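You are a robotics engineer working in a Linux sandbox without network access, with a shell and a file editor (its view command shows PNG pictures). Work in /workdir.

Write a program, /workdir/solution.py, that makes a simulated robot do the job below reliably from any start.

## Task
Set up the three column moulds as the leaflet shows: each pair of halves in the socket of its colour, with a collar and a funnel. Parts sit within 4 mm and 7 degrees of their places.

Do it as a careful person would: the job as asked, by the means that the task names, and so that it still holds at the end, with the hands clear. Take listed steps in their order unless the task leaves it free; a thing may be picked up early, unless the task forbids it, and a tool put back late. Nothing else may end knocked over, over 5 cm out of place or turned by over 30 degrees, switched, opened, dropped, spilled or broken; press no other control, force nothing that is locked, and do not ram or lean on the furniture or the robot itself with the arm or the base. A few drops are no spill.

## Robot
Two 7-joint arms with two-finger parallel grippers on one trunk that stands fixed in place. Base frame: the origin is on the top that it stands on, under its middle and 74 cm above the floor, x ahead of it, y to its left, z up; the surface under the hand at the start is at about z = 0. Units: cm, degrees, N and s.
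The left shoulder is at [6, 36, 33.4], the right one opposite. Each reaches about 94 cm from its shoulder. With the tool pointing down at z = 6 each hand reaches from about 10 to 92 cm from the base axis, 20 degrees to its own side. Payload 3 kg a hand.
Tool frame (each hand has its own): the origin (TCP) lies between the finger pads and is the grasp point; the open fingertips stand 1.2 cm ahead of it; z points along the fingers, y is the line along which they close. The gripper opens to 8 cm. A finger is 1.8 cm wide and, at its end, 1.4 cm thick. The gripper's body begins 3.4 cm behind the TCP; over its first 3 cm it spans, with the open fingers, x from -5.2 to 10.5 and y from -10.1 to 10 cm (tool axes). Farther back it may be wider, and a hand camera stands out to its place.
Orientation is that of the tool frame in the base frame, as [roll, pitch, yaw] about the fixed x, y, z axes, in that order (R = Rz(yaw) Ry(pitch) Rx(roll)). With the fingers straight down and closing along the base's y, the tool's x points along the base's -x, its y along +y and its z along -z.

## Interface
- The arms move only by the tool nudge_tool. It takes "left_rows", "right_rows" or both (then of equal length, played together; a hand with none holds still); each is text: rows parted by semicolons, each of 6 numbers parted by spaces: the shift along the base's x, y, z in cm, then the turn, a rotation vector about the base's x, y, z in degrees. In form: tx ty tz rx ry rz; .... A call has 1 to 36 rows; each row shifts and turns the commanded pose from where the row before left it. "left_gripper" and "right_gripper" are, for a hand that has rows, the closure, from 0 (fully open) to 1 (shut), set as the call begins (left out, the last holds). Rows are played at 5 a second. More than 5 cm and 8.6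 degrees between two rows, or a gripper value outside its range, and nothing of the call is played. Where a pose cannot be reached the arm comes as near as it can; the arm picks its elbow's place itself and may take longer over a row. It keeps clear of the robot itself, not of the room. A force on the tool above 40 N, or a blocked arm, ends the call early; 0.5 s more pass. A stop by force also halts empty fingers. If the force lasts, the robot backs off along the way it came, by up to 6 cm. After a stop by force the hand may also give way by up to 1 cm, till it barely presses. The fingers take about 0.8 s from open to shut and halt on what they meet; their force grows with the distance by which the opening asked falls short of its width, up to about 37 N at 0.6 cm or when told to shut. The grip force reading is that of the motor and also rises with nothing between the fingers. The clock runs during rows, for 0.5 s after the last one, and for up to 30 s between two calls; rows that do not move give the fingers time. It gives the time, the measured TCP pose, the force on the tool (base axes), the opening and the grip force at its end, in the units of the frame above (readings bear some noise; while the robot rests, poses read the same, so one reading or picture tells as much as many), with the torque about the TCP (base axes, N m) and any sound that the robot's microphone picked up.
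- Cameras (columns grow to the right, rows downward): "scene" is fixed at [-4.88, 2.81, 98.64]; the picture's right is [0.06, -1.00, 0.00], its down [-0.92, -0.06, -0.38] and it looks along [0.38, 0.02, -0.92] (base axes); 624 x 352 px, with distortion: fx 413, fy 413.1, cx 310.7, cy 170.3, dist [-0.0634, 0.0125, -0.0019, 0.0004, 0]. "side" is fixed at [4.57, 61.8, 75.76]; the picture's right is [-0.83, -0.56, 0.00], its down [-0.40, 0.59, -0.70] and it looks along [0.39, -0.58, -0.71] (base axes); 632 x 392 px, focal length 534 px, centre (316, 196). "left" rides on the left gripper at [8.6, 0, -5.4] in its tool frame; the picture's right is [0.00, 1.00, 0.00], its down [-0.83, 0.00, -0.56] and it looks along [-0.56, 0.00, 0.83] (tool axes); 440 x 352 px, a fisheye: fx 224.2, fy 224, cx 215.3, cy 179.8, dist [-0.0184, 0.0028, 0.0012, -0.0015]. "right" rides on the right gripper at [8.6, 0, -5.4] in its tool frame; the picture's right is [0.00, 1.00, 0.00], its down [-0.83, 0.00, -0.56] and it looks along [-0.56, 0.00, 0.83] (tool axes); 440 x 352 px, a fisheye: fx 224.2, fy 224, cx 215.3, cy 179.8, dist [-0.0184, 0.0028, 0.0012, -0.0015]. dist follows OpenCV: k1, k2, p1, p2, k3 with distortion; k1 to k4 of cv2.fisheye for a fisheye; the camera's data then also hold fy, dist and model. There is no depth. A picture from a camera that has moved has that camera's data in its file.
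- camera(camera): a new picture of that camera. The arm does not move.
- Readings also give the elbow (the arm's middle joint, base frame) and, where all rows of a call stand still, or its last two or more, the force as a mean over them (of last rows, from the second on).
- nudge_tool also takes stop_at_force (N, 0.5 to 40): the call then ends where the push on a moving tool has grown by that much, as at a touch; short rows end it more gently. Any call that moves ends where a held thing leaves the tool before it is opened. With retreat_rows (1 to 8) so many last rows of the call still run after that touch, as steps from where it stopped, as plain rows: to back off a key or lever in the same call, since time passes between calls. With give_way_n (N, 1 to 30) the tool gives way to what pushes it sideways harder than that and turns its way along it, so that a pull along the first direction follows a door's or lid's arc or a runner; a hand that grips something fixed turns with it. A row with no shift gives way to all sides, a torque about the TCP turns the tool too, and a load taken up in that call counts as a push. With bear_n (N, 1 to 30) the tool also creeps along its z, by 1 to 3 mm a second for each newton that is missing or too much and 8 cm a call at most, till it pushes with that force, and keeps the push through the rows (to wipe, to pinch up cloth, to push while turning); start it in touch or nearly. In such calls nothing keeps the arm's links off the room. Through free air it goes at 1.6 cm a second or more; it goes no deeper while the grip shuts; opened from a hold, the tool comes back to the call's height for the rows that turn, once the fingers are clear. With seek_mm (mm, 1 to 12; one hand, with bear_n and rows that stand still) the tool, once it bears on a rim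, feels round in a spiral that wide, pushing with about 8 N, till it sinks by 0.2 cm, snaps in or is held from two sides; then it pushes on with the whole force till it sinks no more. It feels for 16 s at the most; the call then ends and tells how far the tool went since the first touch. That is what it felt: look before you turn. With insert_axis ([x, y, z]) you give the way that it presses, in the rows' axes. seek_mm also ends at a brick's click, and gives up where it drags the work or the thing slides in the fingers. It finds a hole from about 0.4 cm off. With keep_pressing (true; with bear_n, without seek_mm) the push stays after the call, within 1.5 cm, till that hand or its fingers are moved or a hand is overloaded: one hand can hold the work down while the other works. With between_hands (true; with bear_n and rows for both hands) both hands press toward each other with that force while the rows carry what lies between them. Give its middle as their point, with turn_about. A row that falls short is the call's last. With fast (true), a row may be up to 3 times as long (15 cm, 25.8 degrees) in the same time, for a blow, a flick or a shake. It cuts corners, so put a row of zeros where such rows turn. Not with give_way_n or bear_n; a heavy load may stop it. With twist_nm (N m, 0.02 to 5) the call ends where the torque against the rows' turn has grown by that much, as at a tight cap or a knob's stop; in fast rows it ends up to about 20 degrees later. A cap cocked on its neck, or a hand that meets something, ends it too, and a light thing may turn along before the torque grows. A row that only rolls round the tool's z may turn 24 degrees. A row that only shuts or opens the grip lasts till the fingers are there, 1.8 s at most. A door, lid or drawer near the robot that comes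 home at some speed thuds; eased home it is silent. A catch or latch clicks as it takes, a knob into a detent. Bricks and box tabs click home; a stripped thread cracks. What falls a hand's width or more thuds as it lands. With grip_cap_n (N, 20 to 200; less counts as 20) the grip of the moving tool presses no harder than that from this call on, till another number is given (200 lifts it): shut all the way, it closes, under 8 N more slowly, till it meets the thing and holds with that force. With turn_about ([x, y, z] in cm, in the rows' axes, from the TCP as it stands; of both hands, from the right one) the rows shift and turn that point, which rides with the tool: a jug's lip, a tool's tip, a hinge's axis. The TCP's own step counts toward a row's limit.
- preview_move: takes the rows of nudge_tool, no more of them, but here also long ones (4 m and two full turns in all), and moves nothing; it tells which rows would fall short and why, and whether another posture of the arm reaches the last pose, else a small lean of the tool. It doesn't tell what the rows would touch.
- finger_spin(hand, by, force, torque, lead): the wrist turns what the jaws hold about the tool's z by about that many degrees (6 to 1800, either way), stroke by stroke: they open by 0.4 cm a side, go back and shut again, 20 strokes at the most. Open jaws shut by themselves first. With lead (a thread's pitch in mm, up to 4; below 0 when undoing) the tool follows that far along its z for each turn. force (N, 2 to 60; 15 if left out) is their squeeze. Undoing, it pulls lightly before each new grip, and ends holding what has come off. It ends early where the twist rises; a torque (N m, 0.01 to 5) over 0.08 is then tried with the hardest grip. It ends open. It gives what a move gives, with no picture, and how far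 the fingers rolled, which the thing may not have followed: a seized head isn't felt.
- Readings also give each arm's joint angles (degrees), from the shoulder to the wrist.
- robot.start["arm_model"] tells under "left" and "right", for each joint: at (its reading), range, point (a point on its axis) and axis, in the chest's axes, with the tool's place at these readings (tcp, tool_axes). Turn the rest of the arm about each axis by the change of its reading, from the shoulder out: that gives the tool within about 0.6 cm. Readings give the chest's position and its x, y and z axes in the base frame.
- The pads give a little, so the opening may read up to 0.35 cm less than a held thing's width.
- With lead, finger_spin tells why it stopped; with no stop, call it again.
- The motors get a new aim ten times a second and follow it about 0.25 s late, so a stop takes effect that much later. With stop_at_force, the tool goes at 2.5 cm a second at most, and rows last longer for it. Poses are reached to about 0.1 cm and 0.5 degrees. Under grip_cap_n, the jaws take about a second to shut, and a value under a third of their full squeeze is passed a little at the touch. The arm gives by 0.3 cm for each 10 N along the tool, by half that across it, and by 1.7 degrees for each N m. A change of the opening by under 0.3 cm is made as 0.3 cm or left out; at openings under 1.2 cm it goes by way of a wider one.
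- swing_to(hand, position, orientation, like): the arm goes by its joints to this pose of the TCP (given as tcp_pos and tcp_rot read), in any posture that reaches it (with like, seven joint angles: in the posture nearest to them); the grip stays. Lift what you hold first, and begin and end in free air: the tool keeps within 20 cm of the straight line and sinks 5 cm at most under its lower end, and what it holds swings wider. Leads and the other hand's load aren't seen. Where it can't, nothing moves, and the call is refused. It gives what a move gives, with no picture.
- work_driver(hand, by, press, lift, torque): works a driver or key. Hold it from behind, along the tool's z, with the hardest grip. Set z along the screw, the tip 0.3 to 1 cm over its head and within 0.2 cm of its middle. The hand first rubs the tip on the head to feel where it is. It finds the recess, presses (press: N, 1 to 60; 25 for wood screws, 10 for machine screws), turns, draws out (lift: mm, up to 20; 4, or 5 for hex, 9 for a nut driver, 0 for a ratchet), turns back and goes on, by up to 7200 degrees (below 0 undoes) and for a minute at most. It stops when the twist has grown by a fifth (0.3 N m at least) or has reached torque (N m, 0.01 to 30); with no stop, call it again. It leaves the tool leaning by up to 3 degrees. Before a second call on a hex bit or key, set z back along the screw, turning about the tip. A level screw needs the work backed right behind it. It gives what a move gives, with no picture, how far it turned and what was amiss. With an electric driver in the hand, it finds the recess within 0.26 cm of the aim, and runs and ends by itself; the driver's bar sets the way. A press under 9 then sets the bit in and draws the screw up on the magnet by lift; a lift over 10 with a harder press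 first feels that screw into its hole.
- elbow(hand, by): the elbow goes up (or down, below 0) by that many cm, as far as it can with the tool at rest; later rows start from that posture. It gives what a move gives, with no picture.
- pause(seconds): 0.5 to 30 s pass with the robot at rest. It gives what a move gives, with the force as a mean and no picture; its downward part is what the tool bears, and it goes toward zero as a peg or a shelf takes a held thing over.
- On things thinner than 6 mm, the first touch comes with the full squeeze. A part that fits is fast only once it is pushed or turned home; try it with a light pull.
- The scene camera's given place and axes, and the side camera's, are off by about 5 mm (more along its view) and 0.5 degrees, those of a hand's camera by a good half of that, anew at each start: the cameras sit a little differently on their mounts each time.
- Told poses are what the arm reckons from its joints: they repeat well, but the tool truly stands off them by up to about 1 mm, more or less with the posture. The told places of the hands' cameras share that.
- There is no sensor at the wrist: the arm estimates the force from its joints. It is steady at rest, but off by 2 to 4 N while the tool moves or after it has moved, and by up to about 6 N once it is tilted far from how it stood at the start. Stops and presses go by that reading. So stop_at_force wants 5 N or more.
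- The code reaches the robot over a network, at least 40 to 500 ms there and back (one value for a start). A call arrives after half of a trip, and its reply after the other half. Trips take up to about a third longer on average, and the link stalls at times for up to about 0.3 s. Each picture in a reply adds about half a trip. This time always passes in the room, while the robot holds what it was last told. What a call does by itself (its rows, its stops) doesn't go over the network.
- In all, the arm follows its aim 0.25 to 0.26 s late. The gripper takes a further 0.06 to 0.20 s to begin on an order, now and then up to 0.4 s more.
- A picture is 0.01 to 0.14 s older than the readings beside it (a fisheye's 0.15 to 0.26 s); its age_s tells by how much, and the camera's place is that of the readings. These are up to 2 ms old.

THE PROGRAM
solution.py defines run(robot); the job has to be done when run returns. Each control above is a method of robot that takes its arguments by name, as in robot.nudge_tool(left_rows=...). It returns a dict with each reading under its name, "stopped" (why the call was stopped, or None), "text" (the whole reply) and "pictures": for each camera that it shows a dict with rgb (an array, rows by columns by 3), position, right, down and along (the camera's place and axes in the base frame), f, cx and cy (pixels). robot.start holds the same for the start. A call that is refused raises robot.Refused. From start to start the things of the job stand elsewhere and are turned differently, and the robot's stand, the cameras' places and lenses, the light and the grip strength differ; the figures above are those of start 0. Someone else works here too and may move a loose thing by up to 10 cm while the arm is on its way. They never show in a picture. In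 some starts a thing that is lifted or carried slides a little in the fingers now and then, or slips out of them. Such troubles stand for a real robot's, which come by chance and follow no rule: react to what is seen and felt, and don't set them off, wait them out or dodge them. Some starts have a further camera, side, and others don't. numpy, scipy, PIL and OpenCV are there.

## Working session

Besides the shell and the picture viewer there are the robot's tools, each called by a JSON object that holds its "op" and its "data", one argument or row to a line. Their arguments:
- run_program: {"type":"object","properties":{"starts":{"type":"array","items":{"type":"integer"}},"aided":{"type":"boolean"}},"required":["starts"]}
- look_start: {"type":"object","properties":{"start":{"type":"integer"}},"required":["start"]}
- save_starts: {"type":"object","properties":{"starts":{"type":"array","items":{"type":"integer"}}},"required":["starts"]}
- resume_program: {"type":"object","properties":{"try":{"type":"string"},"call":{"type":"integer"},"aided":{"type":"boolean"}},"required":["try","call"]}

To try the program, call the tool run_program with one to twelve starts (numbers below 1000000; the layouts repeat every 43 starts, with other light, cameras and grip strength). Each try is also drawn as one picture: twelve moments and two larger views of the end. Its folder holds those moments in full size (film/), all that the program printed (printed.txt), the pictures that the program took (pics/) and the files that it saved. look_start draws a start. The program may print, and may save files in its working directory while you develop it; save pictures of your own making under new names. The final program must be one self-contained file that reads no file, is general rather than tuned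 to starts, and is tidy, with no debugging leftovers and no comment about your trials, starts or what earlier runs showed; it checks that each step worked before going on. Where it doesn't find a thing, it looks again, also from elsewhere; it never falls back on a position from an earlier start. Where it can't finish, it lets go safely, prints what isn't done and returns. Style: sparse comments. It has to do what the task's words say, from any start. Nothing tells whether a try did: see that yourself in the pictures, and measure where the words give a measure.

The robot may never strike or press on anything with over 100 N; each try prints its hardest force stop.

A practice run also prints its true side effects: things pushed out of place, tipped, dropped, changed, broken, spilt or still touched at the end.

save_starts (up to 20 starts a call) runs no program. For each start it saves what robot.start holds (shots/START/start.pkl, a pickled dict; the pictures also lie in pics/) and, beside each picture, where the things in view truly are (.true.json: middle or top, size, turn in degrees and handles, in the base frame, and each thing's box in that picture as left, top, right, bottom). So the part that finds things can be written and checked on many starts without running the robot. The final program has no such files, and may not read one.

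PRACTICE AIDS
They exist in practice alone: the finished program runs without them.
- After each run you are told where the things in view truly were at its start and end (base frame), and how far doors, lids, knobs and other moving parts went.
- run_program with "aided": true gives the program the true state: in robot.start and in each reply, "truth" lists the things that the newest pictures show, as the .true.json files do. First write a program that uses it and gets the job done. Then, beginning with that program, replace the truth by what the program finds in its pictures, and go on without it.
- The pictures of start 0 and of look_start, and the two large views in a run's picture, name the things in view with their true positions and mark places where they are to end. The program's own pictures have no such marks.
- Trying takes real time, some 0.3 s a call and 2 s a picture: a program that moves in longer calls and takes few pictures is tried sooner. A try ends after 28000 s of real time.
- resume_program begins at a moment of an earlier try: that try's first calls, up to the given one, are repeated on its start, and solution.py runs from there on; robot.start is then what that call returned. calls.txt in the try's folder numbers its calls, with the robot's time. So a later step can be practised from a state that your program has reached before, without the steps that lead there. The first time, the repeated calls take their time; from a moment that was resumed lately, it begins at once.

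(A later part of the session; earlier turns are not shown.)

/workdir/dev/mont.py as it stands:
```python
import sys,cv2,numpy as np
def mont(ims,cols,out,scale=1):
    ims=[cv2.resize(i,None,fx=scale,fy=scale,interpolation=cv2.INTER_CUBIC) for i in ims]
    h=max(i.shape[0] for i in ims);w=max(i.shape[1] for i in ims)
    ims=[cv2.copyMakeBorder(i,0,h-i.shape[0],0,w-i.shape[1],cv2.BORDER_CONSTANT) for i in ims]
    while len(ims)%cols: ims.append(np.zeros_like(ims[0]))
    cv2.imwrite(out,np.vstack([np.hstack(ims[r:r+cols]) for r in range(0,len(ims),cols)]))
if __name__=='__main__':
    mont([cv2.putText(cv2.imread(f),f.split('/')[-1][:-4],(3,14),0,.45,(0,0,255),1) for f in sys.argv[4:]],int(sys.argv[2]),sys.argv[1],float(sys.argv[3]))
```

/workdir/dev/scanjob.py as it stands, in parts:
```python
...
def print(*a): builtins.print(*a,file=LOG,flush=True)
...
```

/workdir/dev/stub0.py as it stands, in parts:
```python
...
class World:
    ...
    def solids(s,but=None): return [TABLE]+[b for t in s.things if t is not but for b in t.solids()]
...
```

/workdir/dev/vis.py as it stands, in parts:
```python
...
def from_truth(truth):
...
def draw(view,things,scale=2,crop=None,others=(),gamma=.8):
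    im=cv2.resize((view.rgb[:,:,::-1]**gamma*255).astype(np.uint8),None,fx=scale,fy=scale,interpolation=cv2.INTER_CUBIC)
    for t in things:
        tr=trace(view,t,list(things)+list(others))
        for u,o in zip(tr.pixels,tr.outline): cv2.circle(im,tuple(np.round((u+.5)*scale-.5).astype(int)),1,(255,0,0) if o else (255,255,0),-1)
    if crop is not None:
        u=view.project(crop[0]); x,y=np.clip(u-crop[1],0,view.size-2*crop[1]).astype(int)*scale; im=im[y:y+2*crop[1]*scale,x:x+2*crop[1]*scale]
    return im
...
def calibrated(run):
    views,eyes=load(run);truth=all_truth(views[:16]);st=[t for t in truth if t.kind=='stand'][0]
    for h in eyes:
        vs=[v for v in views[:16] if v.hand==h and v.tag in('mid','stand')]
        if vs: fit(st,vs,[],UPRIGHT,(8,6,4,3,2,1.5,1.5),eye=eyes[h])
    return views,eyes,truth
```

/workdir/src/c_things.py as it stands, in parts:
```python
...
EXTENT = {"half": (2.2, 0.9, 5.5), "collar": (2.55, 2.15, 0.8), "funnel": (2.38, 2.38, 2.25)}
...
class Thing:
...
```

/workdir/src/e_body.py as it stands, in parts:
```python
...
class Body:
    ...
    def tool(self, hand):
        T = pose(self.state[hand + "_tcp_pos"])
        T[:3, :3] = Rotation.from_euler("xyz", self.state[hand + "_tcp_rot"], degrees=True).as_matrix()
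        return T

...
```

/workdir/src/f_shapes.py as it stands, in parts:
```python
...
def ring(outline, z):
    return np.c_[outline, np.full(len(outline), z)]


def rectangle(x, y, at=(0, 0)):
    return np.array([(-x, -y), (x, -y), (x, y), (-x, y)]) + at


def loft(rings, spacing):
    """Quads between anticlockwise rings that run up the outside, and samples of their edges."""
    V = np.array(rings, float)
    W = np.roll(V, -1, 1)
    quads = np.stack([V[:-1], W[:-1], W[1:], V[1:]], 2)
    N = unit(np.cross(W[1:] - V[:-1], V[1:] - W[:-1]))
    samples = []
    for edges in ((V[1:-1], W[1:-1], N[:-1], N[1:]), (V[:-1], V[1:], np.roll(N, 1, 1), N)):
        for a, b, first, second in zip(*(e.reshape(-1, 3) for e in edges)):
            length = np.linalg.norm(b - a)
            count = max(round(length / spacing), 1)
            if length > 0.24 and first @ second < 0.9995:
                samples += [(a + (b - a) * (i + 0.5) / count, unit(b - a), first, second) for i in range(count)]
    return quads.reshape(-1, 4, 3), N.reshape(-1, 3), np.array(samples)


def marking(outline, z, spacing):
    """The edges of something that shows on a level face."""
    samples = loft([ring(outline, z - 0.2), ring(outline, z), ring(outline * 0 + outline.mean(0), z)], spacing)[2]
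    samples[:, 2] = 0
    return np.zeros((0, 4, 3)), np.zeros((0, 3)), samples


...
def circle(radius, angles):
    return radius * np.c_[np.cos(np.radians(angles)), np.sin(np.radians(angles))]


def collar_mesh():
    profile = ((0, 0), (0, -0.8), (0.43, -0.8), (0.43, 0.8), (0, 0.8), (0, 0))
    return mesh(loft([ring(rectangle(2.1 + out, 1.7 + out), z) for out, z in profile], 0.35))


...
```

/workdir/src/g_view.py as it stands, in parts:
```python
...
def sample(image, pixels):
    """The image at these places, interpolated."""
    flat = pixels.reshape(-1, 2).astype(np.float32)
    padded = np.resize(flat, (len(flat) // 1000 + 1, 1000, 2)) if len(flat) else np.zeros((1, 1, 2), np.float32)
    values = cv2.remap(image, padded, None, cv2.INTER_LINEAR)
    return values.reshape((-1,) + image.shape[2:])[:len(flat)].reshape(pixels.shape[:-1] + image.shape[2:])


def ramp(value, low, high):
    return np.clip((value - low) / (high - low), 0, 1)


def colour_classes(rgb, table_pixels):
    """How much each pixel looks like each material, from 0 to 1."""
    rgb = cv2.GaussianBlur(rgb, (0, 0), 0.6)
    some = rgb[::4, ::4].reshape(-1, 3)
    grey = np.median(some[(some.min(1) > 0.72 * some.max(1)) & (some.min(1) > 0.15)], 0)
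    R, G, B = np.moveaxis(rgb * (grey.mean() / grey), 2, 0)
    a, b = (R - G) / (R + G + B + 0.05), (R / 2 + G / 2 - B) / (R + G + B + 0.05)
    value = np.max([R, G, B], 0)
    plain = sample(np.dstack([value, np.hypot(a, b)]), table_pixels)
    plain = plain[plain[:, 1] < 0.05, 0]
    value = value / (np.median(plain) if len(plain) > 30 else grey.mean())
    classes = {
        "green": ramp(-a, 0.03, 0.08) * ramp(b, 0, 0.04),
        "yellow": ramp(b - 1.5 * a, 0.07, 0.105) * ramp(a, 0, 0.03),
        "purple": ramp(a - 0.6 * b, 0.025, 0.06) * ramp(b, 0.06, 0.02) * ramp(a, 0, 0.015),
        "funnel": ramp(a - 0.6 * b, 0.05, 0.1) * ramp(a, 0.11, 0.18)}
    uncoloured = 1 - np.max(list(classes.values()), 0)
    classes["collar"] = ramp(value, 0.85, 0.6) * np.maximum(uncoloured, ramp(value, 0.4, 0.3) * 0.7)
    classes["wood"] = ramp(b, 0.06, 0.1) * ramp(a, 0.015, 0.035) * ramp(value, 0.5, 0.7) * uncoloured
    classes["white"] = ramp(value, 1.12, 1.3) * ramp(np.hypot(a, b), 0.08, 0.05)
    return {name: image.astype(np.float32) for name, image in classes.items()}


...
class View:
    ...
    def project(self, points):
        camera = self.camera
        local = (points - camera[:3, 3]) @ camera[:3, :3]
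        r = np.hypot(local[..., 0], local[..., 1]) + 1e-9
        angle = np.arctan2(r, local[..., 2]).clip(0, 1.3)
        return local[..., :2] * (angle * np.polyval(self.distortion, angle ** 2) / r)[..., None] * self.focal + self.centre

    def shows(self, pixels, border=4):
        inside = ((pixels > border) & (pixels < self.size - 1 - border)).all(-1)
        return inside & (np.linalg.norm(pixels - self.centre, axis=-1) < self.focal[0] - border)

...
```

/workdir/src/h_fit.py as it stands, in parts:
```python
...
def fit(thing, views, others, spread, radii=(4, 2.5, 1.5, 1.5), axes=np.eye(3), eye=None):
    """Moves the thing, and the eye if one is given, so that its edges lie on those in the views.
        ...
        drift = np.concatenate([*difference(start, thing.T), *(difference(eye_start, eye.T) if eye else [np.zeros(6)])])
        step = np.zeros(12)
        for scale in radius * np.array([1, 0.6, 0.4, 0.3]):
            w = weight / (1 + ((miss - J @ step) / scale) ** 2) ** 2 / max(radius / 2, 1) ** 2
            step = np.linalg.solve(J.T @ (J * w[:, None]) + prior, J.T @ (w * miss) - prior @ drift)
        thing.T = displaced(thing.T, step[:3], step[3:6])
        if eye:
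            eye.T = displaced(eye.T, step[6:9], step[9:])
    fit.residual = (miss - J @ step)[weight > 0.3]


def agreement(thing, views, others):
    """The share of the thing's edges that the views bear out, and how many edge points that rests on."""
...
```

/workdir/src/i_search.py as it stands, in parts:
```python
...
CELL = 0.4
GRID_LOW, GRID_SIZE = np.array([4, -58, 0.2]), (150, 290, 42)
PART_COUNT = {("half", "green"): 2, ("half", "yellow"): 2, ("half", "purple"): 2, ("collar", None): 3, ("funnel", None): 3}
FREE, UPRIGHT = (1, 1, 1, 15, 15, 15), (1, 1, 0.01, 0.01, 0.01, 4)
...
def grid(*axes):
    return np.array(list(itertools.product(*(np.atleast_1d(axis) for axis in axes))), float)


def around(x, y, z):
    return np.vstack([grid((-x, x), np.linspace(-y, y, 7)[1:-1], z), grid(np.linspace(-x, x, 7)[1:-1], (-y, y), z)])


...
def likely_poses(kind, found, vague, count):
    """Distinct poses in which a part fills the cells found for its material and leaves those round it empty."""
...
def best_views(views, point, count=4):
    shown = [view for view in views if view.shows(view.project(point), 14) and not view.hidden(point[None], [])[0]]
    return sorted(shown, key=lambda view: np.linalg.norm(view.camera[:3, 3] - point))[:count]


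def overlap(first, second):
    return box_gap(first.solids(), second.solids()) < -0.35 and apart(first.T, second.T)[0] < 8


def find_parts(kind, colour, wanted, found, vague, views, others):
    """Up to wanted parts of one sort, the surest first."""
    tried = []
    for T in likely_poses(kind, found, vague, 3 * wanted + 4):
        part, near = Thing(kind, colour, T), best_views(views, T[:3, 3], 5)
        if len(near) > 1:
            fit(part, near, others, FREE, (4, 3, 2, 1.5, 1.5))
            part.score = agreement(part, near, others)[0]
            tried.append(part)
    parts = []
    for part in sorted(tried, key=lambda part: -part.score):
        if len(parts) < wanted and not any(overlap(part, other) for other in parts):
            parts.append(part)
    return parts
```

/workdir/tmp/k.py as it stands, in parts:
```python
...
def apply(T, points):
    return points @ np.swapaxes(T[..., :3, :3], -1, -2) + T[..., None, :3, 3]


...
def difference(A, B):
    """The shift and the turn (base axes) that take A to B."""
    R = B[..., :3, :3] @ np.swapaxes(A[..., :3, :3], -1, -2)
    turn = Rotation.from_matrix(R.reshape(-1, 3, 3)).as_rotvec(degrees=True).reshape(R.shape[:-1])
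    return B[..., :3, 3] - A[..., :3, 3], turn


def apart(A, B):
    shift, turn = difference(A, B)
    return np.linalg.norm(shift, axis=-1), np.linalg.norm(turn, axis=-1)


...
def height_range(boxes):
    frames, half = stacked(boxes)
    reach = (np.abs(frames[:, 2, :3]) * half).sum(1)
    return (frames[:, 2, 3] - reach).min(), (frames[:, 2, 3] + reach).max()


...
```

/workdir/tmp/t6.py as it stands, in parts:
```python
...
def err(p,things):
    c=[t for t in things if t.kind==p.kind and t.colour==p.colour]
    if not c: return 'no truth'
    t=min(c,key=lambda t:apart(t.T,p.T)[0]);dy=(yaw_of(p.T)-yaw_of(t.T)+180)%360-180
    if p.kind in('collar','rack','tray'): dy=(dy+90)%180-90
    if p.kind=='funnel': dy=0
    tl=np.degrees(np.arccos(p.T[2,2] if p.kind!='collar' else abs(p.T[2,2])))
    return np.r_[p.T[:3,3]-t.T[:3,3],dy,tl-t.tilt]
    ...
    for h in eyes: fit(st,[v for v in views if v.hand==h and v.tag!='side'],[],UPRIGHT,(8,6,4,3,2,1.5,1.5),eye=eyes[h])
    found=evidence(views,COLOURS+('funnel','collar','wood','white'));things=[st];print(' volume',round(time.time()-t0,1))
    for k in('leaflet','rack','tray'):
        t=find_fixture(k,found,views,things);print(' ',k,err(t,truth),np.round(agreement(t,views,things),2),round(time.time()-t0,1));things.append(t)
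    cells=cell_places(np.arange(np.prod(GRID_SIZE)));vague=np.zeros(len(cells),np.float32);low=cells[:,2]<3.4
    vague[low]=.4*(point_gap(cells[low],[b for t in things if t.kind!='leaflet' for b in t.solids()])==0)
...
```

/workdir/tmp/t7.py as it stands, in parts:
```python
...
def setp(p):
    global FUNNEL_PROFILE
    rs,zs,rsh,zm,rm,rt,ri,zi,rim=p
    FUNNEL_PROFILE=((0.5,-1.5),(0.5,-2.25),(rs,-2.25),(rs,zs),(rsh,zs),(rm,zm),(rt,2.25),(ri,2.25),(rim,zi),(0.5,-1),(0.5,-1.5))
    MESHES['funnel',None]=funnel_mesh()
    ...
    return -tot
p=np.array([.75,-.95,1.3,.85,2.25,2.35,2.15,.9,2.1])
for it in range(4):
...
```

View /workdir/tmp/a.png

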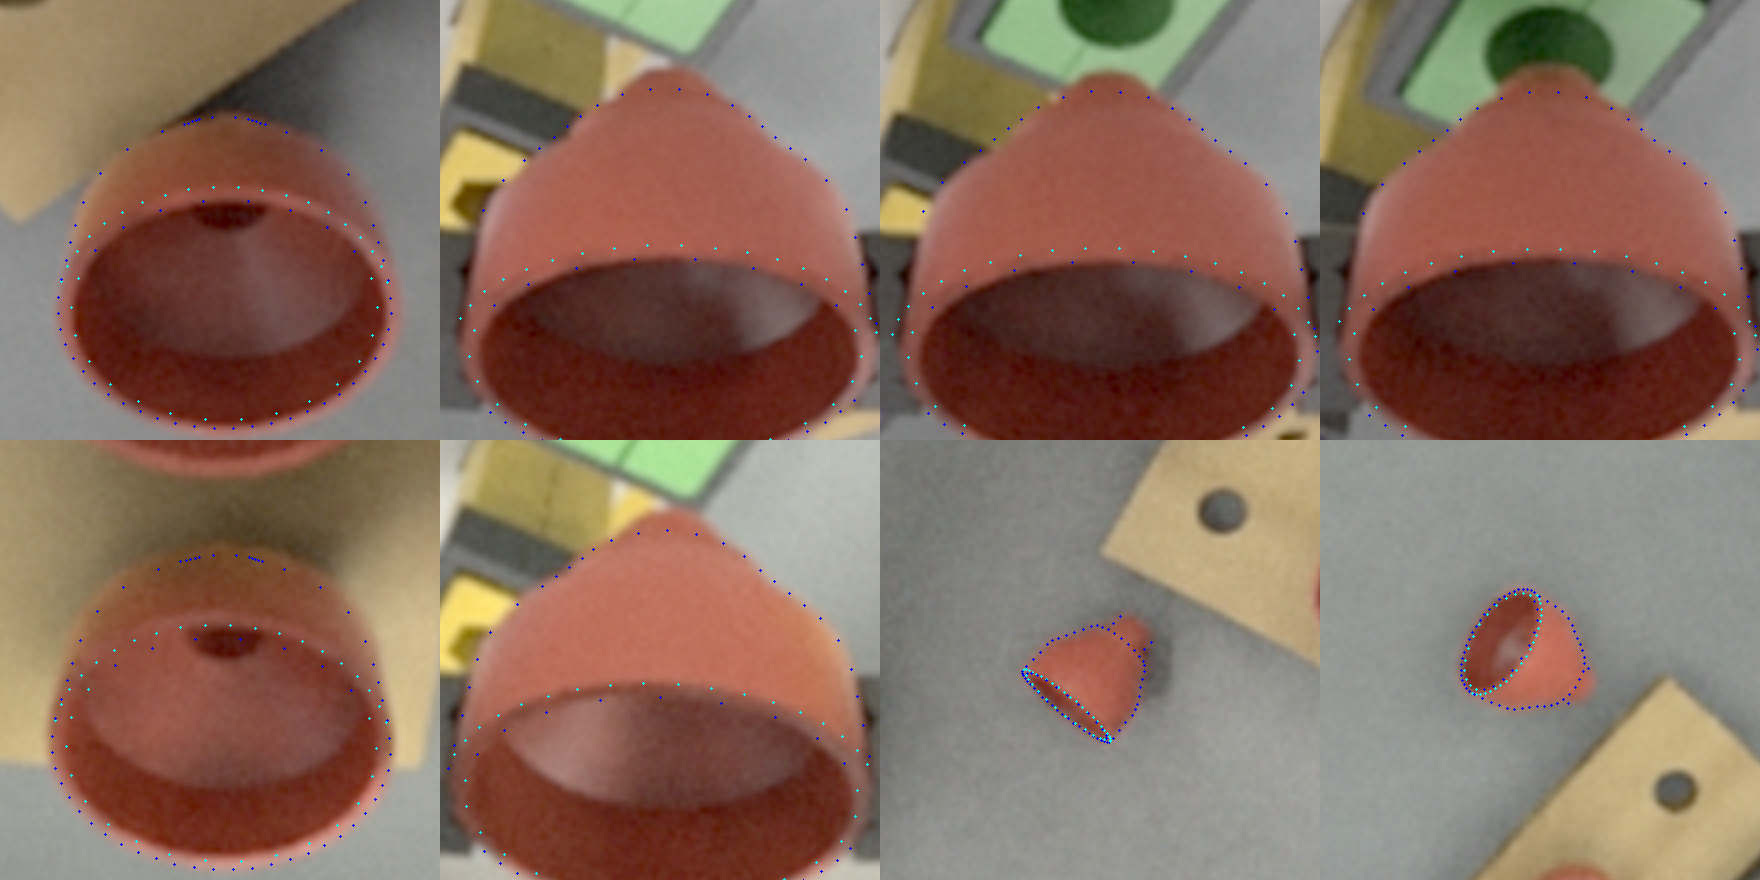

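```bash
cd /workdir && python - <<'E'
import re
s=open('src/f_shapes.py').read()
s=s.replace("length > 0.24","length > 0.15").replace("ring(outline, z - 0.2)","ring(outline, z - 0.1)")
s=re.sub(r"FUNNEL_PROFILE = .*?\n\n\n","FUNNEL_PROFILE = ((0.55, -1.5), (0.55, -2.25), (0.8, -2.25), (0.83, -1), (1.39, -1), (2.28, 0.6), (2.35, 2.25),\n                  (2.15, 2.25), (2.1, 0.8), (0.55, -1), (0.55, -1.5))\n\n\n",s,flags=re.S)
open('src/f_shapes.py','w').write(s)
t=open('tmp/t7.py').read()
t=t.replace("rs,zs,rsh,zm,rm,rt,ri,zi,rim=p","rs,zs,rsh,zm,rm,rt,ri,zi,r0=p;rim=ri-.06").replace("(rs,-2.25)","(r0,-2.25)").replace("p=np.array([.75,-.95,1.3,.85,2.25,2.35,2.15,.9,2.1])","p=np.array([.83,-1,1.39,.6,2.28,2.35,2.15,.8,.8])")
open('tmp/t7.py','w').write(t)
E
python tmp/t7.py
```

```text
0.7834970040743865 64.87985556044013 64
0.7865076235373225 63.78795362254824 64
0.7538337065509907 61.45096246000154 61
[ 0.83 -1.    1.39  0.58  2.28  2.35  2.15  0.82  0.75] -29.37131032308643
[ 0.9  -1.    1.39  0.58  2.28  2.35  2.15  0.82  0.74] -29.601989874338326
[ 0.89 -1.    1.39  0.58  2.28  2.35  2.15  0.82  0.73] -29.67467338639184
[ 0.89 -0.99  1.39  0.59  2.28  2.35  2.15  0.82  0.73] -29.686173662340078
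```

View /workdir/tmp/a.png

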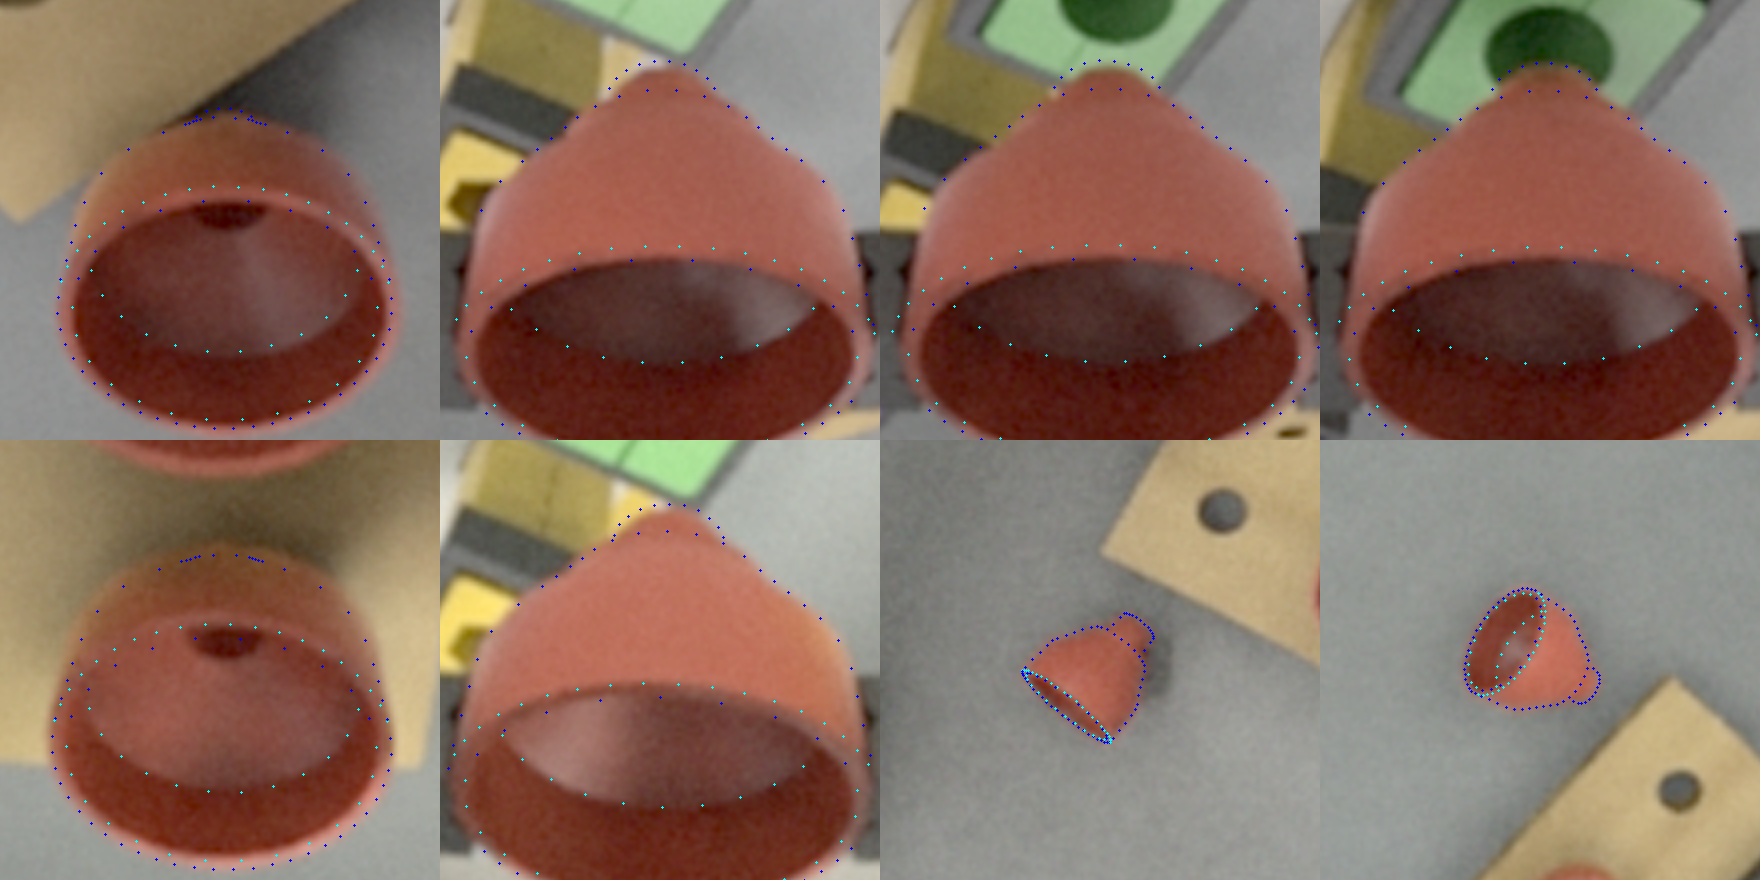

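```bash
cd /workdir && sed -i 's/(0.55, -1.5), (0.55, -2.25), (0.8, -2.25), (0.83, -1), (1.39, -1), (2.28, 0.6)/(0.5, -1.5), (0.5, -2.25), (0.68, -2.25), (0.87, -1), (1.39, -1), (2.28, 0.6)/; s/(2.1, 0.8), (0.55, -1), (0.55, -1.5))/(2.1, 0.82), (0.55, -1), (0.5, -1.5))/' src/f_shapes.py && cat > tmp/t8.py <<'E'
exec(open('/workdir/dev/vis.py').read())
ims=[]
for run in ('010_start76','010_start57'):
    views,eyes,truth=calibrated(run)
    for i in (65,66,67,69,71):
        v=views[i];ts=from_truth(v.truth);fs=[t for t in ts if t.kind=='collar']
        f=min(fs,key=lambda t:np.linalg.norm(t.T[:3,3]-v.tool[:3,3]))
        T0=f.T;o=[t for t in ts if t is not f and t.kind!='leaflet']
        fit(f,[v],o,FREE,(3,2,1.5));print(v.tag,difference(T0,f.T),f.tilt,agreement(f,[v],o))
        ims.append(draw(v,[f],3,(f.T[:3,3],65),o,gamma=.6))
mont(ims,5,'tmp/a.png',1)
E
python tmp/t8.py
```

```text
hover (array([ 0.05, -0.12, -0.25]), array([-0.95,  1.17,  0.02])) 0 (np.float64(0.3728729878164442), np.float64(76.88379346279703))
near (array([ 0.03, -0.12, -0.01]), array([-0.91, -0.23,  0.46])) 0 (np.float64(0.7184213024536549), np.float64(121.60000099999999))
over (array([ 0.02, -0.08, -0.07]), array([-0.14,  0.51,  0.53])) 0 (np.float64(0.5746010214660607), np.float64(110.60000099999999))
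mouth (array([-0.01, -0.08, -0.06]), array([ 0.06, -0.41,  0.68])) 0 (np.float64(0.5990626294757841), np.float64(109.60000099999999))
after (array([-0.08, -0.1 , -0.1 ]), array([-0.24,  0.15,  0.53])) 0 (np.float64(0.6986298196795715), np.float64(83.20000100000001))
hover (array([ 0.15, -0.12, -0.18]), array([-0.05, -1.8 , -0.02])) 0 (np.float64(0.25825837202715185), np.float64(77.62647224777021))
near (array([ 0.13, -0.13, -0.04]), array([-1.16, -0.2 , -0.33])) 0 (np.float64(0.685742006691053), np.float64(121.60000099999999))
over (array([ 0.07, -0.11, -0.09]), array([ 0.47,  1.  , -0.64])) 0 (np.float64(0.5308176263497888), np.float64(109.60000099999999))
mouth (array([ 0.09, -0.08, -0.09]), array([ 0.24, -0.57, -0.01])) 0 (np.float64(0.5388625414523572), np.float64(112.60000099999999))
after (array([ 0.18, -0.05, -0.15]), array([ 0.36,  0.52, -0.31])) 0 (np.float64(0.6690111677667887), np.float64(77.00000100000001))
```

View /workdir/tmp/a.png

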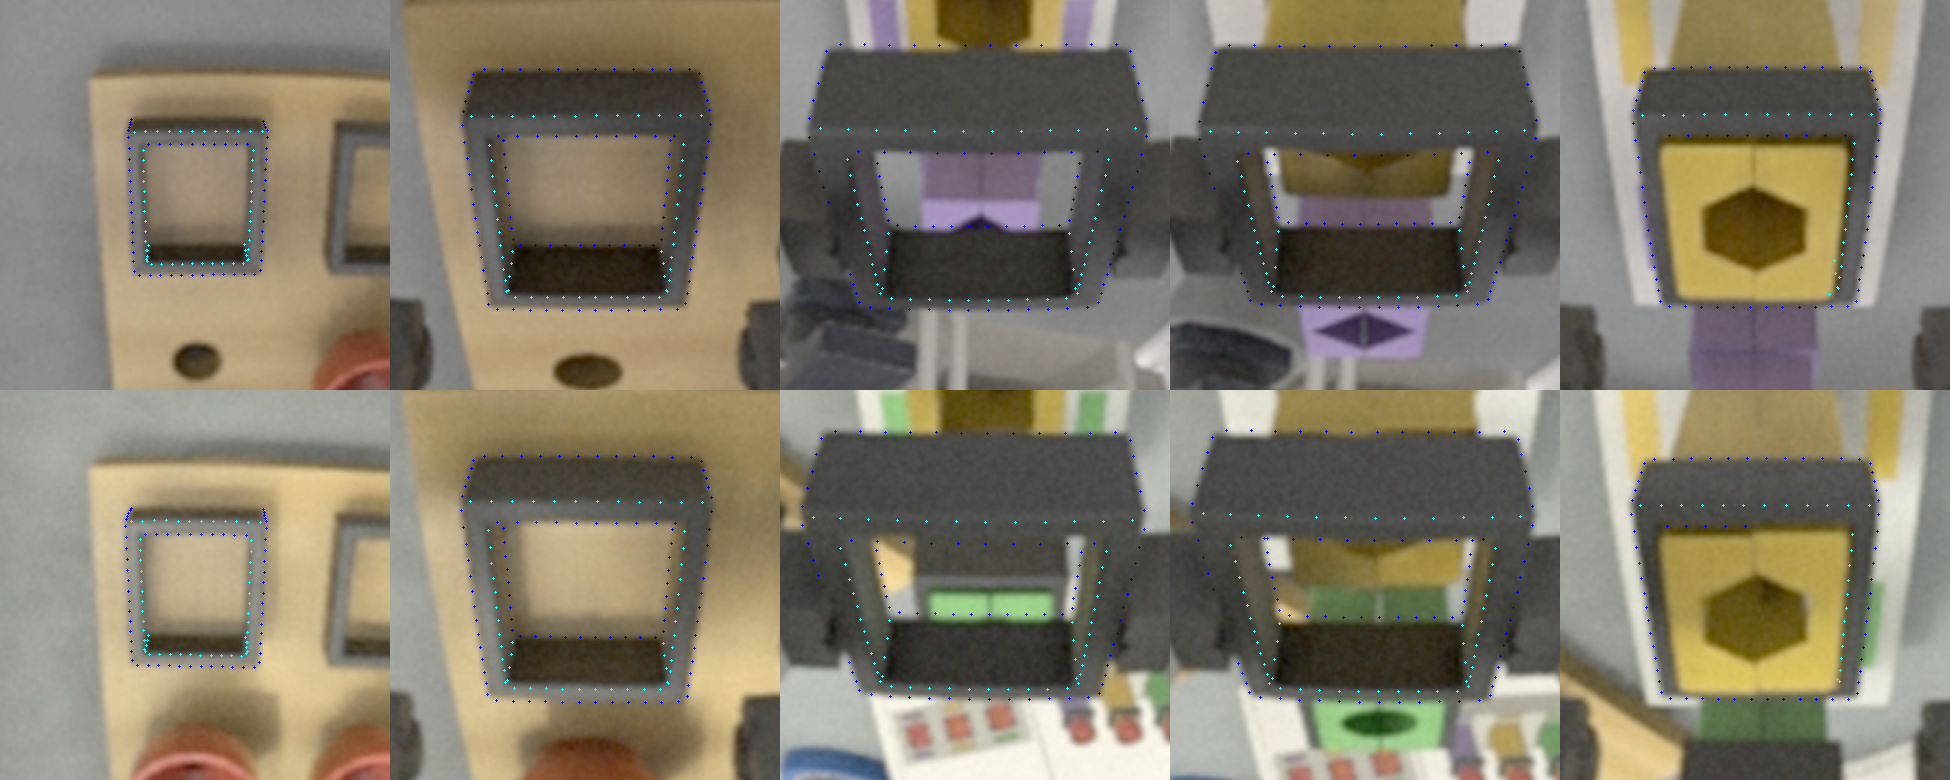

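```bash
cd /workdir && cat > tmp/t8.py <<'E'
exec(open('/workdir/dev/vis.py').read())
ims=[]
for run in ['009_start12','009_start15','009_start39','009_start42','010_start45','010_start47','010_start57','010_start61','010_start66','010_start68','010_start76','010_start78']:
    views,eyes,truth=calibrated(run)
    c=[t for t in truth if t.kind=='collar' and t.tilt==0][0];out=[]
    for v in best_views(views[:16],c.T[:3,3],4):
        top=sample(v.rgb,v.project(apply(c.T,around(2.33,1.93,.8))));tb=v.project(np.mgrid[12:42:2, -44:45:2, 0:1].reshape(3, -1).T);tb=sample(v.rgb,tb[v.shows(tb)]);tb=tb[np.ptp(tb,axis=1)<.06]
        out.append(np.median(top.max(1))/np.median(tb.max(1)))
    print(run,np.round(out,2),np.median(top,0),np.median(tb,0))
    for c in [t for t in truth if t.kind=='collar' and t.tilt>0]:
        for v in best_views(views[:16],c.T[:3,3],4):
            ims.append(draw(v,[],5,(c.T[:3,3],30),gamma=.8))
mont(ims,8,'tmp/a.png',.8)
E
python tmp/t8.py
```

```text
009_start12 [0.76 0.67 0.63 0.71] [0.34 0.3  0.26] [0.46 0.47 0.48]
009_start15 [0.58 0.77 1.05 0.78] [0.28 0.23 0.18] [0.36 0.34 0.31]
009_start39 [0.58 0.76 0.63 0.64] [0.29 0.25 0.21] [0.44 0.44 0.44]
009_start42 [0.56 0.55 0.6  0.68] [0.31 0.3  0.27] [0.44 0.46 0.44]
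010_start45 [0.64 0.48 0.62 0.6 ] [0.31 0.29 0.22] [0.47 0.51 0.51]
010_start47 [0.63 0.53 0.59 0.64] [0.23 0.21 0.17] [0.36 0.37 0.34]
010_start57 [0.67 0.63 0.69 0.7 ] [0.36 0.31 0.24] [0.5  0.52 0.49]
010_start61 [0.61 0.54 0.55 0.51] [0.19 0.19 0.16] [0.37 0.37 0.35]
010_start66 [0.47 0.5  0.57 0.46] [0.26 0.22 0.18] [0.55 0.55 0.54]
010_start68 [0.68 0.52 0.6  0.56] [0.25 0.23 0.19] [0.43 0.45 0.44]
010_start76 [0.61 0.6  0.58 0.69] [0.27 0.24 0.2 ] [0.4  0.4  0.39]
010_start78 [0.7  0.58 0.55 0.67] [0.27 0.24 0.19] [0.39 0.4  0.39]
```

View /workdir/tmp/a.png

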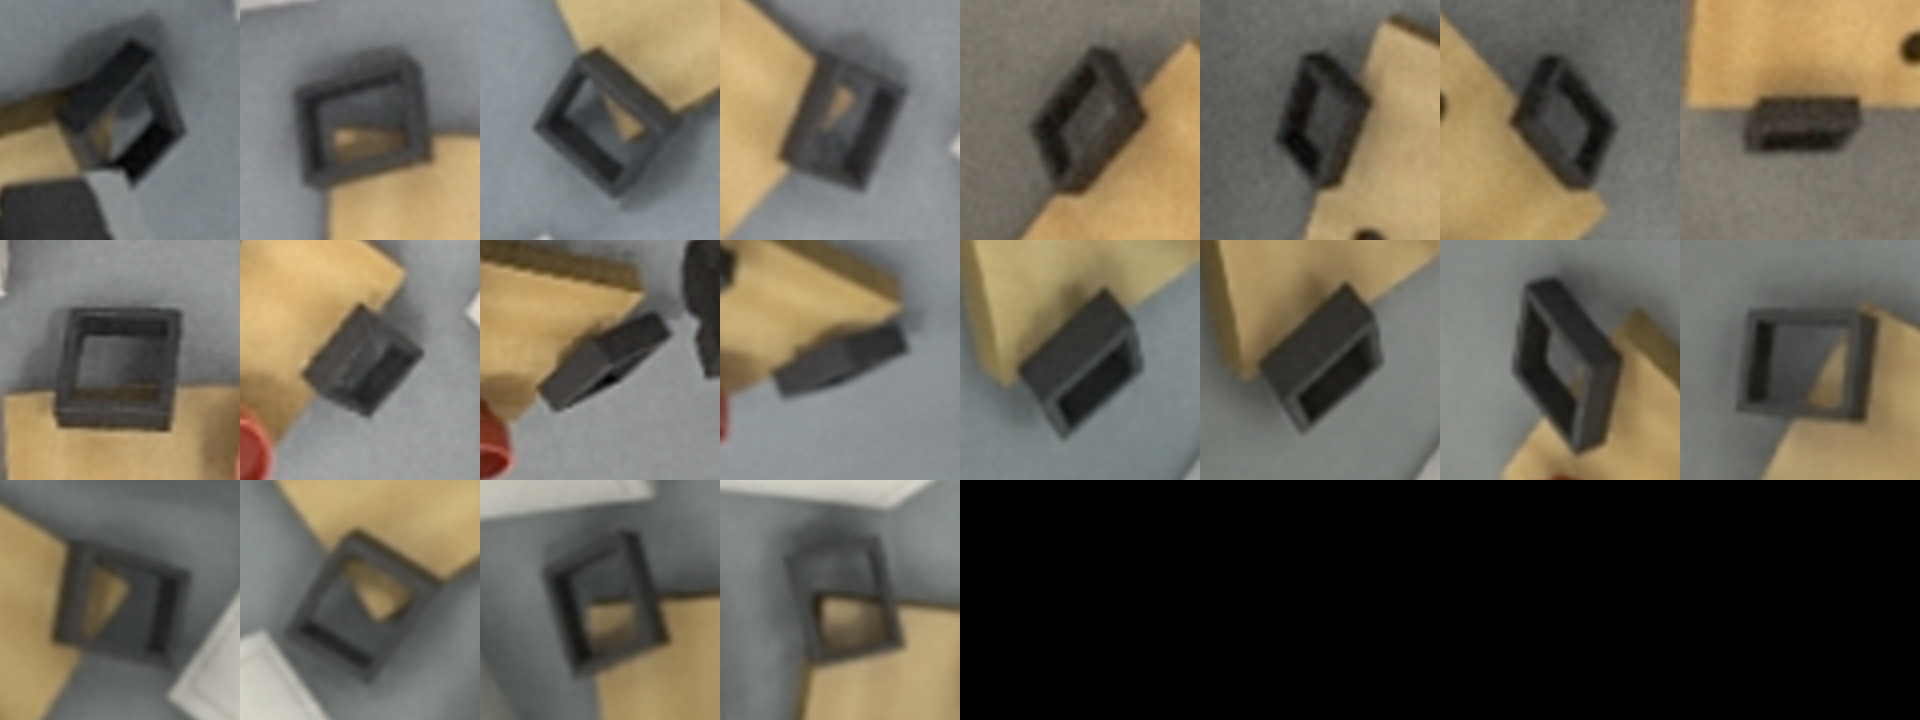

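```bash
cd /workdir && python - <<'E'
s=open('src/g_view.py').read()
s=s.replace('''    classes["collar"] = ramp(value, 0.85, 0.6) * np.maximum(uncoloured, ramp(value, 0.4, 0.3) * 0.7)
''','''    greyish = np.maximum(uncoloured, ramp(value, 0.4, 0.3) * 0.7)
    classes["dark"] = ramp(value, 0.9, 0.5) * greyish
    classes["collar"] = ramp(value, 1.05, 0.75) * greyish
''')
open('src/g_view.py','w').write(s)
s=open('src/f_shapes.py').read()
s=s.replace("(0.43, -0.8), (0.43, 0.8)","(0.41, -0.8), (0.41, 0.8)").replace("rectangle(2.1 + out, 1.7 + out)","rectangle(2.12 + out, 1.72 + out)")
open('src/f_shapes.py','w').write(s)
s=open('src/h_fit.py').read()
s=s.replace("    fit.residual = (miss - J @ step)[weight > 0.3]\n","")
open('src/h_fit.py','w').write(s)
s=open('src/i_search.py').read()
i=s.index("def find_parts")
s=s[:i]+'''def cells_in(things):
    """Which cells the things fill."""
    filled = np.zeros(GRID_SIZE, bool)
    for frame, half in [solid for thing in things if thing.kind != "leaflet" for solid in thing.solids()]:
        points = apply(frame, grid(*(np.linspace(-h, h, int(h / 0.15) + 2) for h in np.maximum(half - 0.15, 0))))
        filled[tuple(np.rint((points - GRID_LOW) / CELL).astype(int).clip(0, np.subtract(GRID_SIZE, 1)).T)] = True
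    return filled.ravel()


def find_parts(kind, colour, wanted, found, views, others):
    """Up to wanted more parts of one sort, the surest first."""
    vague = np.float32(0.4) * cells_in([thing for thing in others if thing.kind not in EXTENT])
    tried = []
    for T in likely_poses(kind, found * ~cells_in(others), vague, 3 * wanted + 6):
        part, near = Thing(kind, colour, T), best_views(views, T[:3, 3], 5)
        if len(near) > 1:
            fit(part, near, others, FREE, (4, 3, 2, 1.5, 1.5))
            if height_range(part.solids())[0] > -0.5:
                part.score = agreement(part, near, others)[0]
                tried.append(part)
    parts = []
    for part in sorted(tried, key=lambda part: -part.score):
        if len(parts) < wanted and not any(overlap(part, other) for other in parts + others if other.kind in EXTENT):
            parts.append(part)
    return parts
'''
open('src/i_search.py','w').write(s)
t=open('tmp/t6.py').read()
i=t.index("    cells=cell_places")
t=t[:i].replace("'funnel','collar','wood'","'funnel','dark','wood'").replace("print(' ',k,err(t,truth),np.round(agreement(t,views,things),2),round(time.time()-t0,1))","print(' ',k,err(t,truth)[:4],np.round(agreement(t,views,things)[0],2),end='')").replace(";print(' volume',round(time.time()-t0,1))","")+'''    print()
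    for (k,c),n in sorted(PART_COUNT.items(),key=lambda i:i[0][0]=='collar'):
        got=[];n0=n
        for rep in range(2):
            ps=find_parts(k,c,n+1,found['dark' if k=='collar' else c or k],views,things)
            good=[p for p in ps[:n] if p.score>.4];things+=good;n-=len(good);got+=good
            if not n or not good: break
        es=np.array([err(p,truth) for p in got]).reshape(-1,5)
        print('  ',c or k,len(got),'/',n0,'pass',rep,np.round([p.score for p in got],2),'next',np.round([p.score for p in ps if p not in got][:1],2),'err',np.abs(es).max(0) if len(es) else '','MISS' if n else '')
    print(' time',round(time.time()-t0,1))
'''
open('tmp/t6.py','w').write(t)
E
(python tmp/t6.py 009_start12 009_start15 009_start39 009_start42 010_start45 > tmp/o1.txt 2>&1 &  python tmp/t6.py 010_start47 010_start61 010_start66 010_start68 010_start78 > tmp/o2.txt 2>&1; wait); cat tmp/o1.txt tmp/o2.txt
```

```text
009_start12 stand [ 0.25  0.27  0.   -0.02  0.  ] (np.float64(0.4604045135336504), np.float64(768.3542229423643)) 1.8
  leaflet [ 0.25  0.03  0.   -0.29] 0.64  rack [-0.01  0.04 -0.   -0.14] 0.62  tray [-0.02 -0.   -0.    0.35] 0.76
   green 2 / 2 pass 0 [0.65 0.56] next [] err [0.06 0.07 0.01 0.91 0.79] 
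   yellow 2 / 2 pass 0 [0.61 0.52] next [] err [0.07 0.03 0.02 0.91 1.1 ] 
   purple 2 / 2 pass 0 [0.68 0.66] next [] err [0.02 0.05 0.04 0.62 0.45] 
   funnel 3 / 3 pass 0 [0.8  0.58 0.58] next [] err [ 0.41  0.36  0.36  0.   20.75] 
   collar 2 / 3 pass 1 [0.74 0.7 ] next [0.24] err [0.02 0.04 0.27 0.39 1.79] MISS
 time 27.7
009_start15 stand [-0.   -0.14 -0.   -0.41  0.  ] (np.float64(0.45519761525724034), np.float64(700.8086490837653)) 1.6
  leaflet [ 0.11 -0.03  0.    0.01] 0.66  rack [  0.62 -50.78   0.    -3.37] 0.37  tray [-0.06  0.02 -0.   -0.08] 0.73
   green 2 / 2 pass 0 [0.58 0.41] next [] err [0.02 0.13 0.05 1.26 1.55] 
   yellow 2 / 2 pass 0 [0.57 0.47] next [] err [0.03 0.01 0.02 0.35 0.23] 
   purple 2 / 2 pass 0 [0.56 0.54] next [] err [0.03 0.02 0.01 0.25 0.67] 
   funnel 3 / 3 pass 0 [0.79 0.5  0.47] next [] err [  0.58   0.92   2.36   0.   155.98] 
   collar 1 / 3 pass 1 [0.77] next [0.32] err [0.03 0.01 0.1  0.03 1.23] MISS
 time 29.0
009_start39 stand [  0.04   0.15  -0.01 179.97   0.  ] (np.float64(0.6288438787416465), np.float64(704.5850852676149)) 2.4
  leaflet [ 0.29 -0.    0.   -0.38] 0.69  rack [ 0.01  0.01 -0.   -0.01] 0.73  tray [-0.01  0.02 -0.    0.02] 0.74
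   green 2 / 2 pass 0 [0.67 0.62] next [] err [0.01 0.05 0.04 0.97 0.4 ] 
   yellow 2 / 2 pass 0 [0.67 0.6 ] next [] err [0.04 0.05 0.02 0.69 0.62] 
   purple 2 / 2 pass 0 [0.76 0.67] next [] err [0.08 0.06 0.04 0.53 0.97] 
   funnel 3 / 3 pass 0 [0.69 0.65 0.62] next [] err [ 0.28  0.48  0.5   0.   17.71] 
   collar 1 / 3 pass 1 [0.79] next [0.34] err [0.03 0.02 0.02 0.1  0.94] MISS
 time 28.1
009_start42 stand [ 0.16 -0.25 -0.   -0.29  0.  ] (np.float64(0.5263107101705213), np.float64(764.0203661230258)) 1.1
  leaflet [ 0.28 -0.06  0.   -0.35] 0.63  rack [ 0.01  0.01 -0.    0.09] 0.69  tray [-0.01 -0.02 -0.   -0.01] 0.8
   green 2 / 2 pass 0 [0.73 0.7 ] next [] err [0.03 0.04 0.06 1.   0.36] 
   yellow 2 / 2 pass 0 [0.69 0.57] next [] err [0.06 0.08 0.04 1.82 0.47] 
   purple 2 / 2 pass 0 [0.74 0.67] next [] err [0.04 0.04 0.06 0.09 0.49] 
   funnel 3 / 3 pass 0 [0.67 0.63 0.51] next [] err [  0.09   0.51   2.57   0.   161.85] 
   collar 1 / 3 pass 1 [0.8] next [0.3] err [0.03 0.01 0.11 0.04 1.26] MISS
 time 24.5
010_start45 stand [ -0.07  -0.06   0.01 179.72   0.  ] (np.float64(0.6645484003336822), np.float64(759.2026060856119)) 1.2
  leaflet [ 0.14 -0.11  0.   -0.52] 0.61  rack [-0.01  0.   -0.   -0.26] 0.63  tray [-0.02 -0.03  0.   -0.22] 0.65
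   green 2 / 2 pass 0 [0.59 0.53] next [] err [0.07 0.12 0.09 1.14 1.04] 
   yellow 2 / 2 pass 0 [0.6  0.46] next [] err [0.13 0.11 0.05 0.53 1.05] 
   purple 2 / 2 pass 0 [0.62 0.57] next [] err [  0.1    0.05   0.11 179.86 178.43] 
   funnel 3 / 3 pass 0 [0.65 0.64 0.6 ] next [] err [0.17 0.2  0.1  0.   5.3 ] 
   collar 2 / 3 pass 1 [0.77 0.65] next [0.4] err [0.05 0.04 0.07 0.7  2.38] MISS
 time 26.9
010_start47 stand [ -0.14  -0.06   0.   179.83   0.  ] (np.float64(0.5552602742040671), np.float64(760.6260701395595)) 1.4
  leaflet [ 0.35  0.02  0.   -0.13] 0.7  rack [-0.03  0.01 -0.    0.2 ] 0.69  tray [0.04 0.01 0.   0.13] 0.83
   green 2 / 2 pass 0 [0.63 0.63] next [] err [0.09 0.22 0.07 0.58 2.59] 
   yellow 2 / 2 pass 0 [0.7  0.49] next [] err [0.05 0.05 0.07 0.5  0.39] 
   purple 2 / 2 pass 0 [0.7  0.64] next [] err [0.03 0.06 0.08 0.51 0.18] 
   funnel 3 / 3 pass 0 [0.8  0.68 0.63] next [] err [0.18 0.14 0.34 0.   6.08] 
   collar 3 / 3 pass 0 [0.82 0.74 0.73] next [0.35] err [0.1  0.03 0.16 0.33 1.51] 
 time 26.2
010_start61 stand [ 0.11 -0.17 -0.01  0.17  0.  ] (np.float64(0.6801285699435506), np.float64(695.8902388555139)) 1.3
  leaflet [ 0.23 -0.06  0.   -0.2 ] 0.66  rack [-0.03 -0.01 -0.   -0.06] 0.68  tray [-0.02  0.06  0.    0.32] 0.73
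   green 2 / 2 pass 0 [0.63 0.55] next [] err [0.08 0.05 0.02 1.09 0.98] 
   yellow 2 / 2 pass 0 [0.64 0.42] next [] err [0.15 0.03 0.05 4.71 0.81] 
   purple 2 / 2 pass 0 [0.68 0.61] next [] err [0.07 0.06 0.02 0.52 1.07] 
   funnel 3 / 3 pass 0 [0.61 0.61 0.59] next [] err [0.18 0.11 0.44 0.   9.63] 
   collar 3 / 3 pass 0 [0.77 0.74 0.74] next [0.28] err [0.03 0.04 0.1  0.56 2.23] 
 time 25.2
010_start66 stand [  -0.2     0.23   -0.   -179.4     0.  ] (np.float64(0.4179195696923069), np.float64(733.2532383055595)) 1.2
  leaflet [ 0.2  -0.03  0.   -0.08] 0.64  rack [-0.    0.02 -0.01  0.02] 0.68  tray [-0.05 -0.07 -0.01 -0.13] 0.75
   green 2 / 2 pass 0 [0.64 0.6 ] next [] err [0.03 0.09 0.03 0.53 0.94] 
   yellow 2 / 2 pass 0 [0.62 0.49] next [] err [0.03 0.01 0.08 0.68 0.25] 
   purple 2 / 2 pass 0 [0.74 0.66] next [] err [0.06 0.07 0.12 1.05 1.35] 
   funnel 3 / 3 pass 0 [0.6  0.55 0.48] next [] err [  1.04   0.29   1.73   0.   125.93] 
   collar 3 / 3 pass 0 [0.77 0.77 0.64] next [0.26] err [0.05 0.1  0.35 0.51 4.86] 
 time 24.7
010_start68 stand [ -0.11  -0.13   0.   179.54   0.  ] (np.float64(0.5574270752455901), np.float64(798.2491459033713)) 1.3
  leaflet [0.26 0.05 0.   0.42] 0.64  rack [-0.01 -0.06 -0.    0.23] 0.64  tray [0.01 0.   0.   0.13] 0.73
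   green 2 / 2 pass 0 [0.64 0.63] next [] err [0.13 0.07 0.04 0.38 0.91] 
   yellow 2 / 2 pass 0 [0.67 0.64] next [] err [0.03 0.01 0.02 0.66 0.5 ] 
   purple 2 / 2 pass 0 [0.71 0.68] next [] err [0.06 0.02 0.05 0.5  0.53] 
   funnel 3 / 3 pass 0 [0.69 0.64 0.6 ] next [] err [0.24 0.26 0.39 0.   4.43] 
   collar 3 / 3 pass 0 [0.78 0.73 0.72] next [0.28] err [0.05 0.1  0.15 0.45 2.13] 
 time 23.7
010_start78 stand [-0.15 -0.05  0.   -0.15  0.  ] (np.float64(0.5780430054240819), np.float64(721.9908590519083)) 1.1
  leaflet [0.13 0.08 0.   0.19] 0.63  rack [  2.14 -51.05  -0.     0.13] 0.41  tray [ 0.05 -0.01 -0.    0.07] 0.75
   green 1 / 2 pass 1 [0.62] next [0.29] err [  0.23   0.06   0.1  177.66 178.8 ] MISS
   yellow 1 / 2 pass 1 [0.58] next [0.28] err [0.19 0.16 0.05 1.57 3.15] MISS
   purple 1 / 2 pass 1 [0.61] next [0.36] err [0.15 0.16 0.01 0.13 1.56] MISS
   funnel 3 / 3 pass 0 [0.49 0.45 0.41] next [] err [  0.9    0.75   2.17   0.   148.85] 
   collar 2 / 3 pass 1 [0.65 0.41] next [0.32] err [ 0.88  0.35  0.82  5.1  26.84] MISS
 time 25.6
```

```bash
cd /workdir && cat > tmp/t8.py <<'E'
exec(open('/workdir/dev/vis.py').read())
ims=[]
for run in ['009_start12','009_start15','009_start39','009_start42','010_start45','010_start66']:
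    views,eyes,truth=calibrated(run);views=views[:16]
    print(run,end=' ')
    for p in truth:
        if p.kind in('funnel','collar') and p.tilt==0:
            T0=p.T;near=best_views(views,p.T[:3,3],5);t0=time.time();fit(p,near,[t for t in truth if t.kind!='leaflet'],FREE,(4,3,2,1.5,1.5))
            print(p.kind[0],round(agreement(p,near,[t for t in truth if t.kind!='leaflet'])[0],2),np.round(apart(T0,p.T),1),end=' ')
    print(round(time.time()-t0,2))
    st=[t for t in truth if t.kind=='stand'][0];v=[v for v in views if v.tag=='stand'][0]
    im=draw(v,[st],1);u=v.project(apply(st.T,np.array([[-8.5,0,3.4]])))[0];cv2.circle(im,tuple(u.astype(int)),5,(0,255,0),-1);ims.append(im)
mont(ims,3,'tmp/a.png',1)
E
python tmp/t8.py
```

```text
009_start12 c 0.74 [0.2 1.9] c 0.7 [0.3 1.4] f 0.59 [ 0.1 12. ] f 0.61 [0.2 6.2] 0.06
009_start15 c 0.75 [0.  0.7] f 0.57 [0.1 4.5] c 0.78 [0.1 1.4] f 0.58 [0.2 6.1] 0.07
009_start39 c 0.78 [0.  1.6] f 0.65 [0.3 5.7] c 0.79 [0.  0.8] f 0.68 [0.2 6.6] f 0.68 [0.2 6.1] 0.07
009_start42 c 0.74 [0.  0.8] f 0.63 [0.2 4.9] c 0.78 [0.1 2.7] f 0.67 [0.3 4. ] c 0.81 [0.1 1.2] f 0.67 [0.3 5.4] 0.07
010_start45 f 0.6 [0.1 5.1] c 0.66 [0.1 0.8] f 0.64 [0.1 3.7] c 0.77 [0.1 2. ] f 0.64 [0.2 4.6] 0.06
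010_start66 c 0.78 [0.1 0.6] f 0.59 [0.2 3.6] c 0.69 [0.2 2.8] f 0.54 [0.2 5.8] c 0.77 [0.1 1.7] f 0.65 [0.5 4.5] 0.06
```

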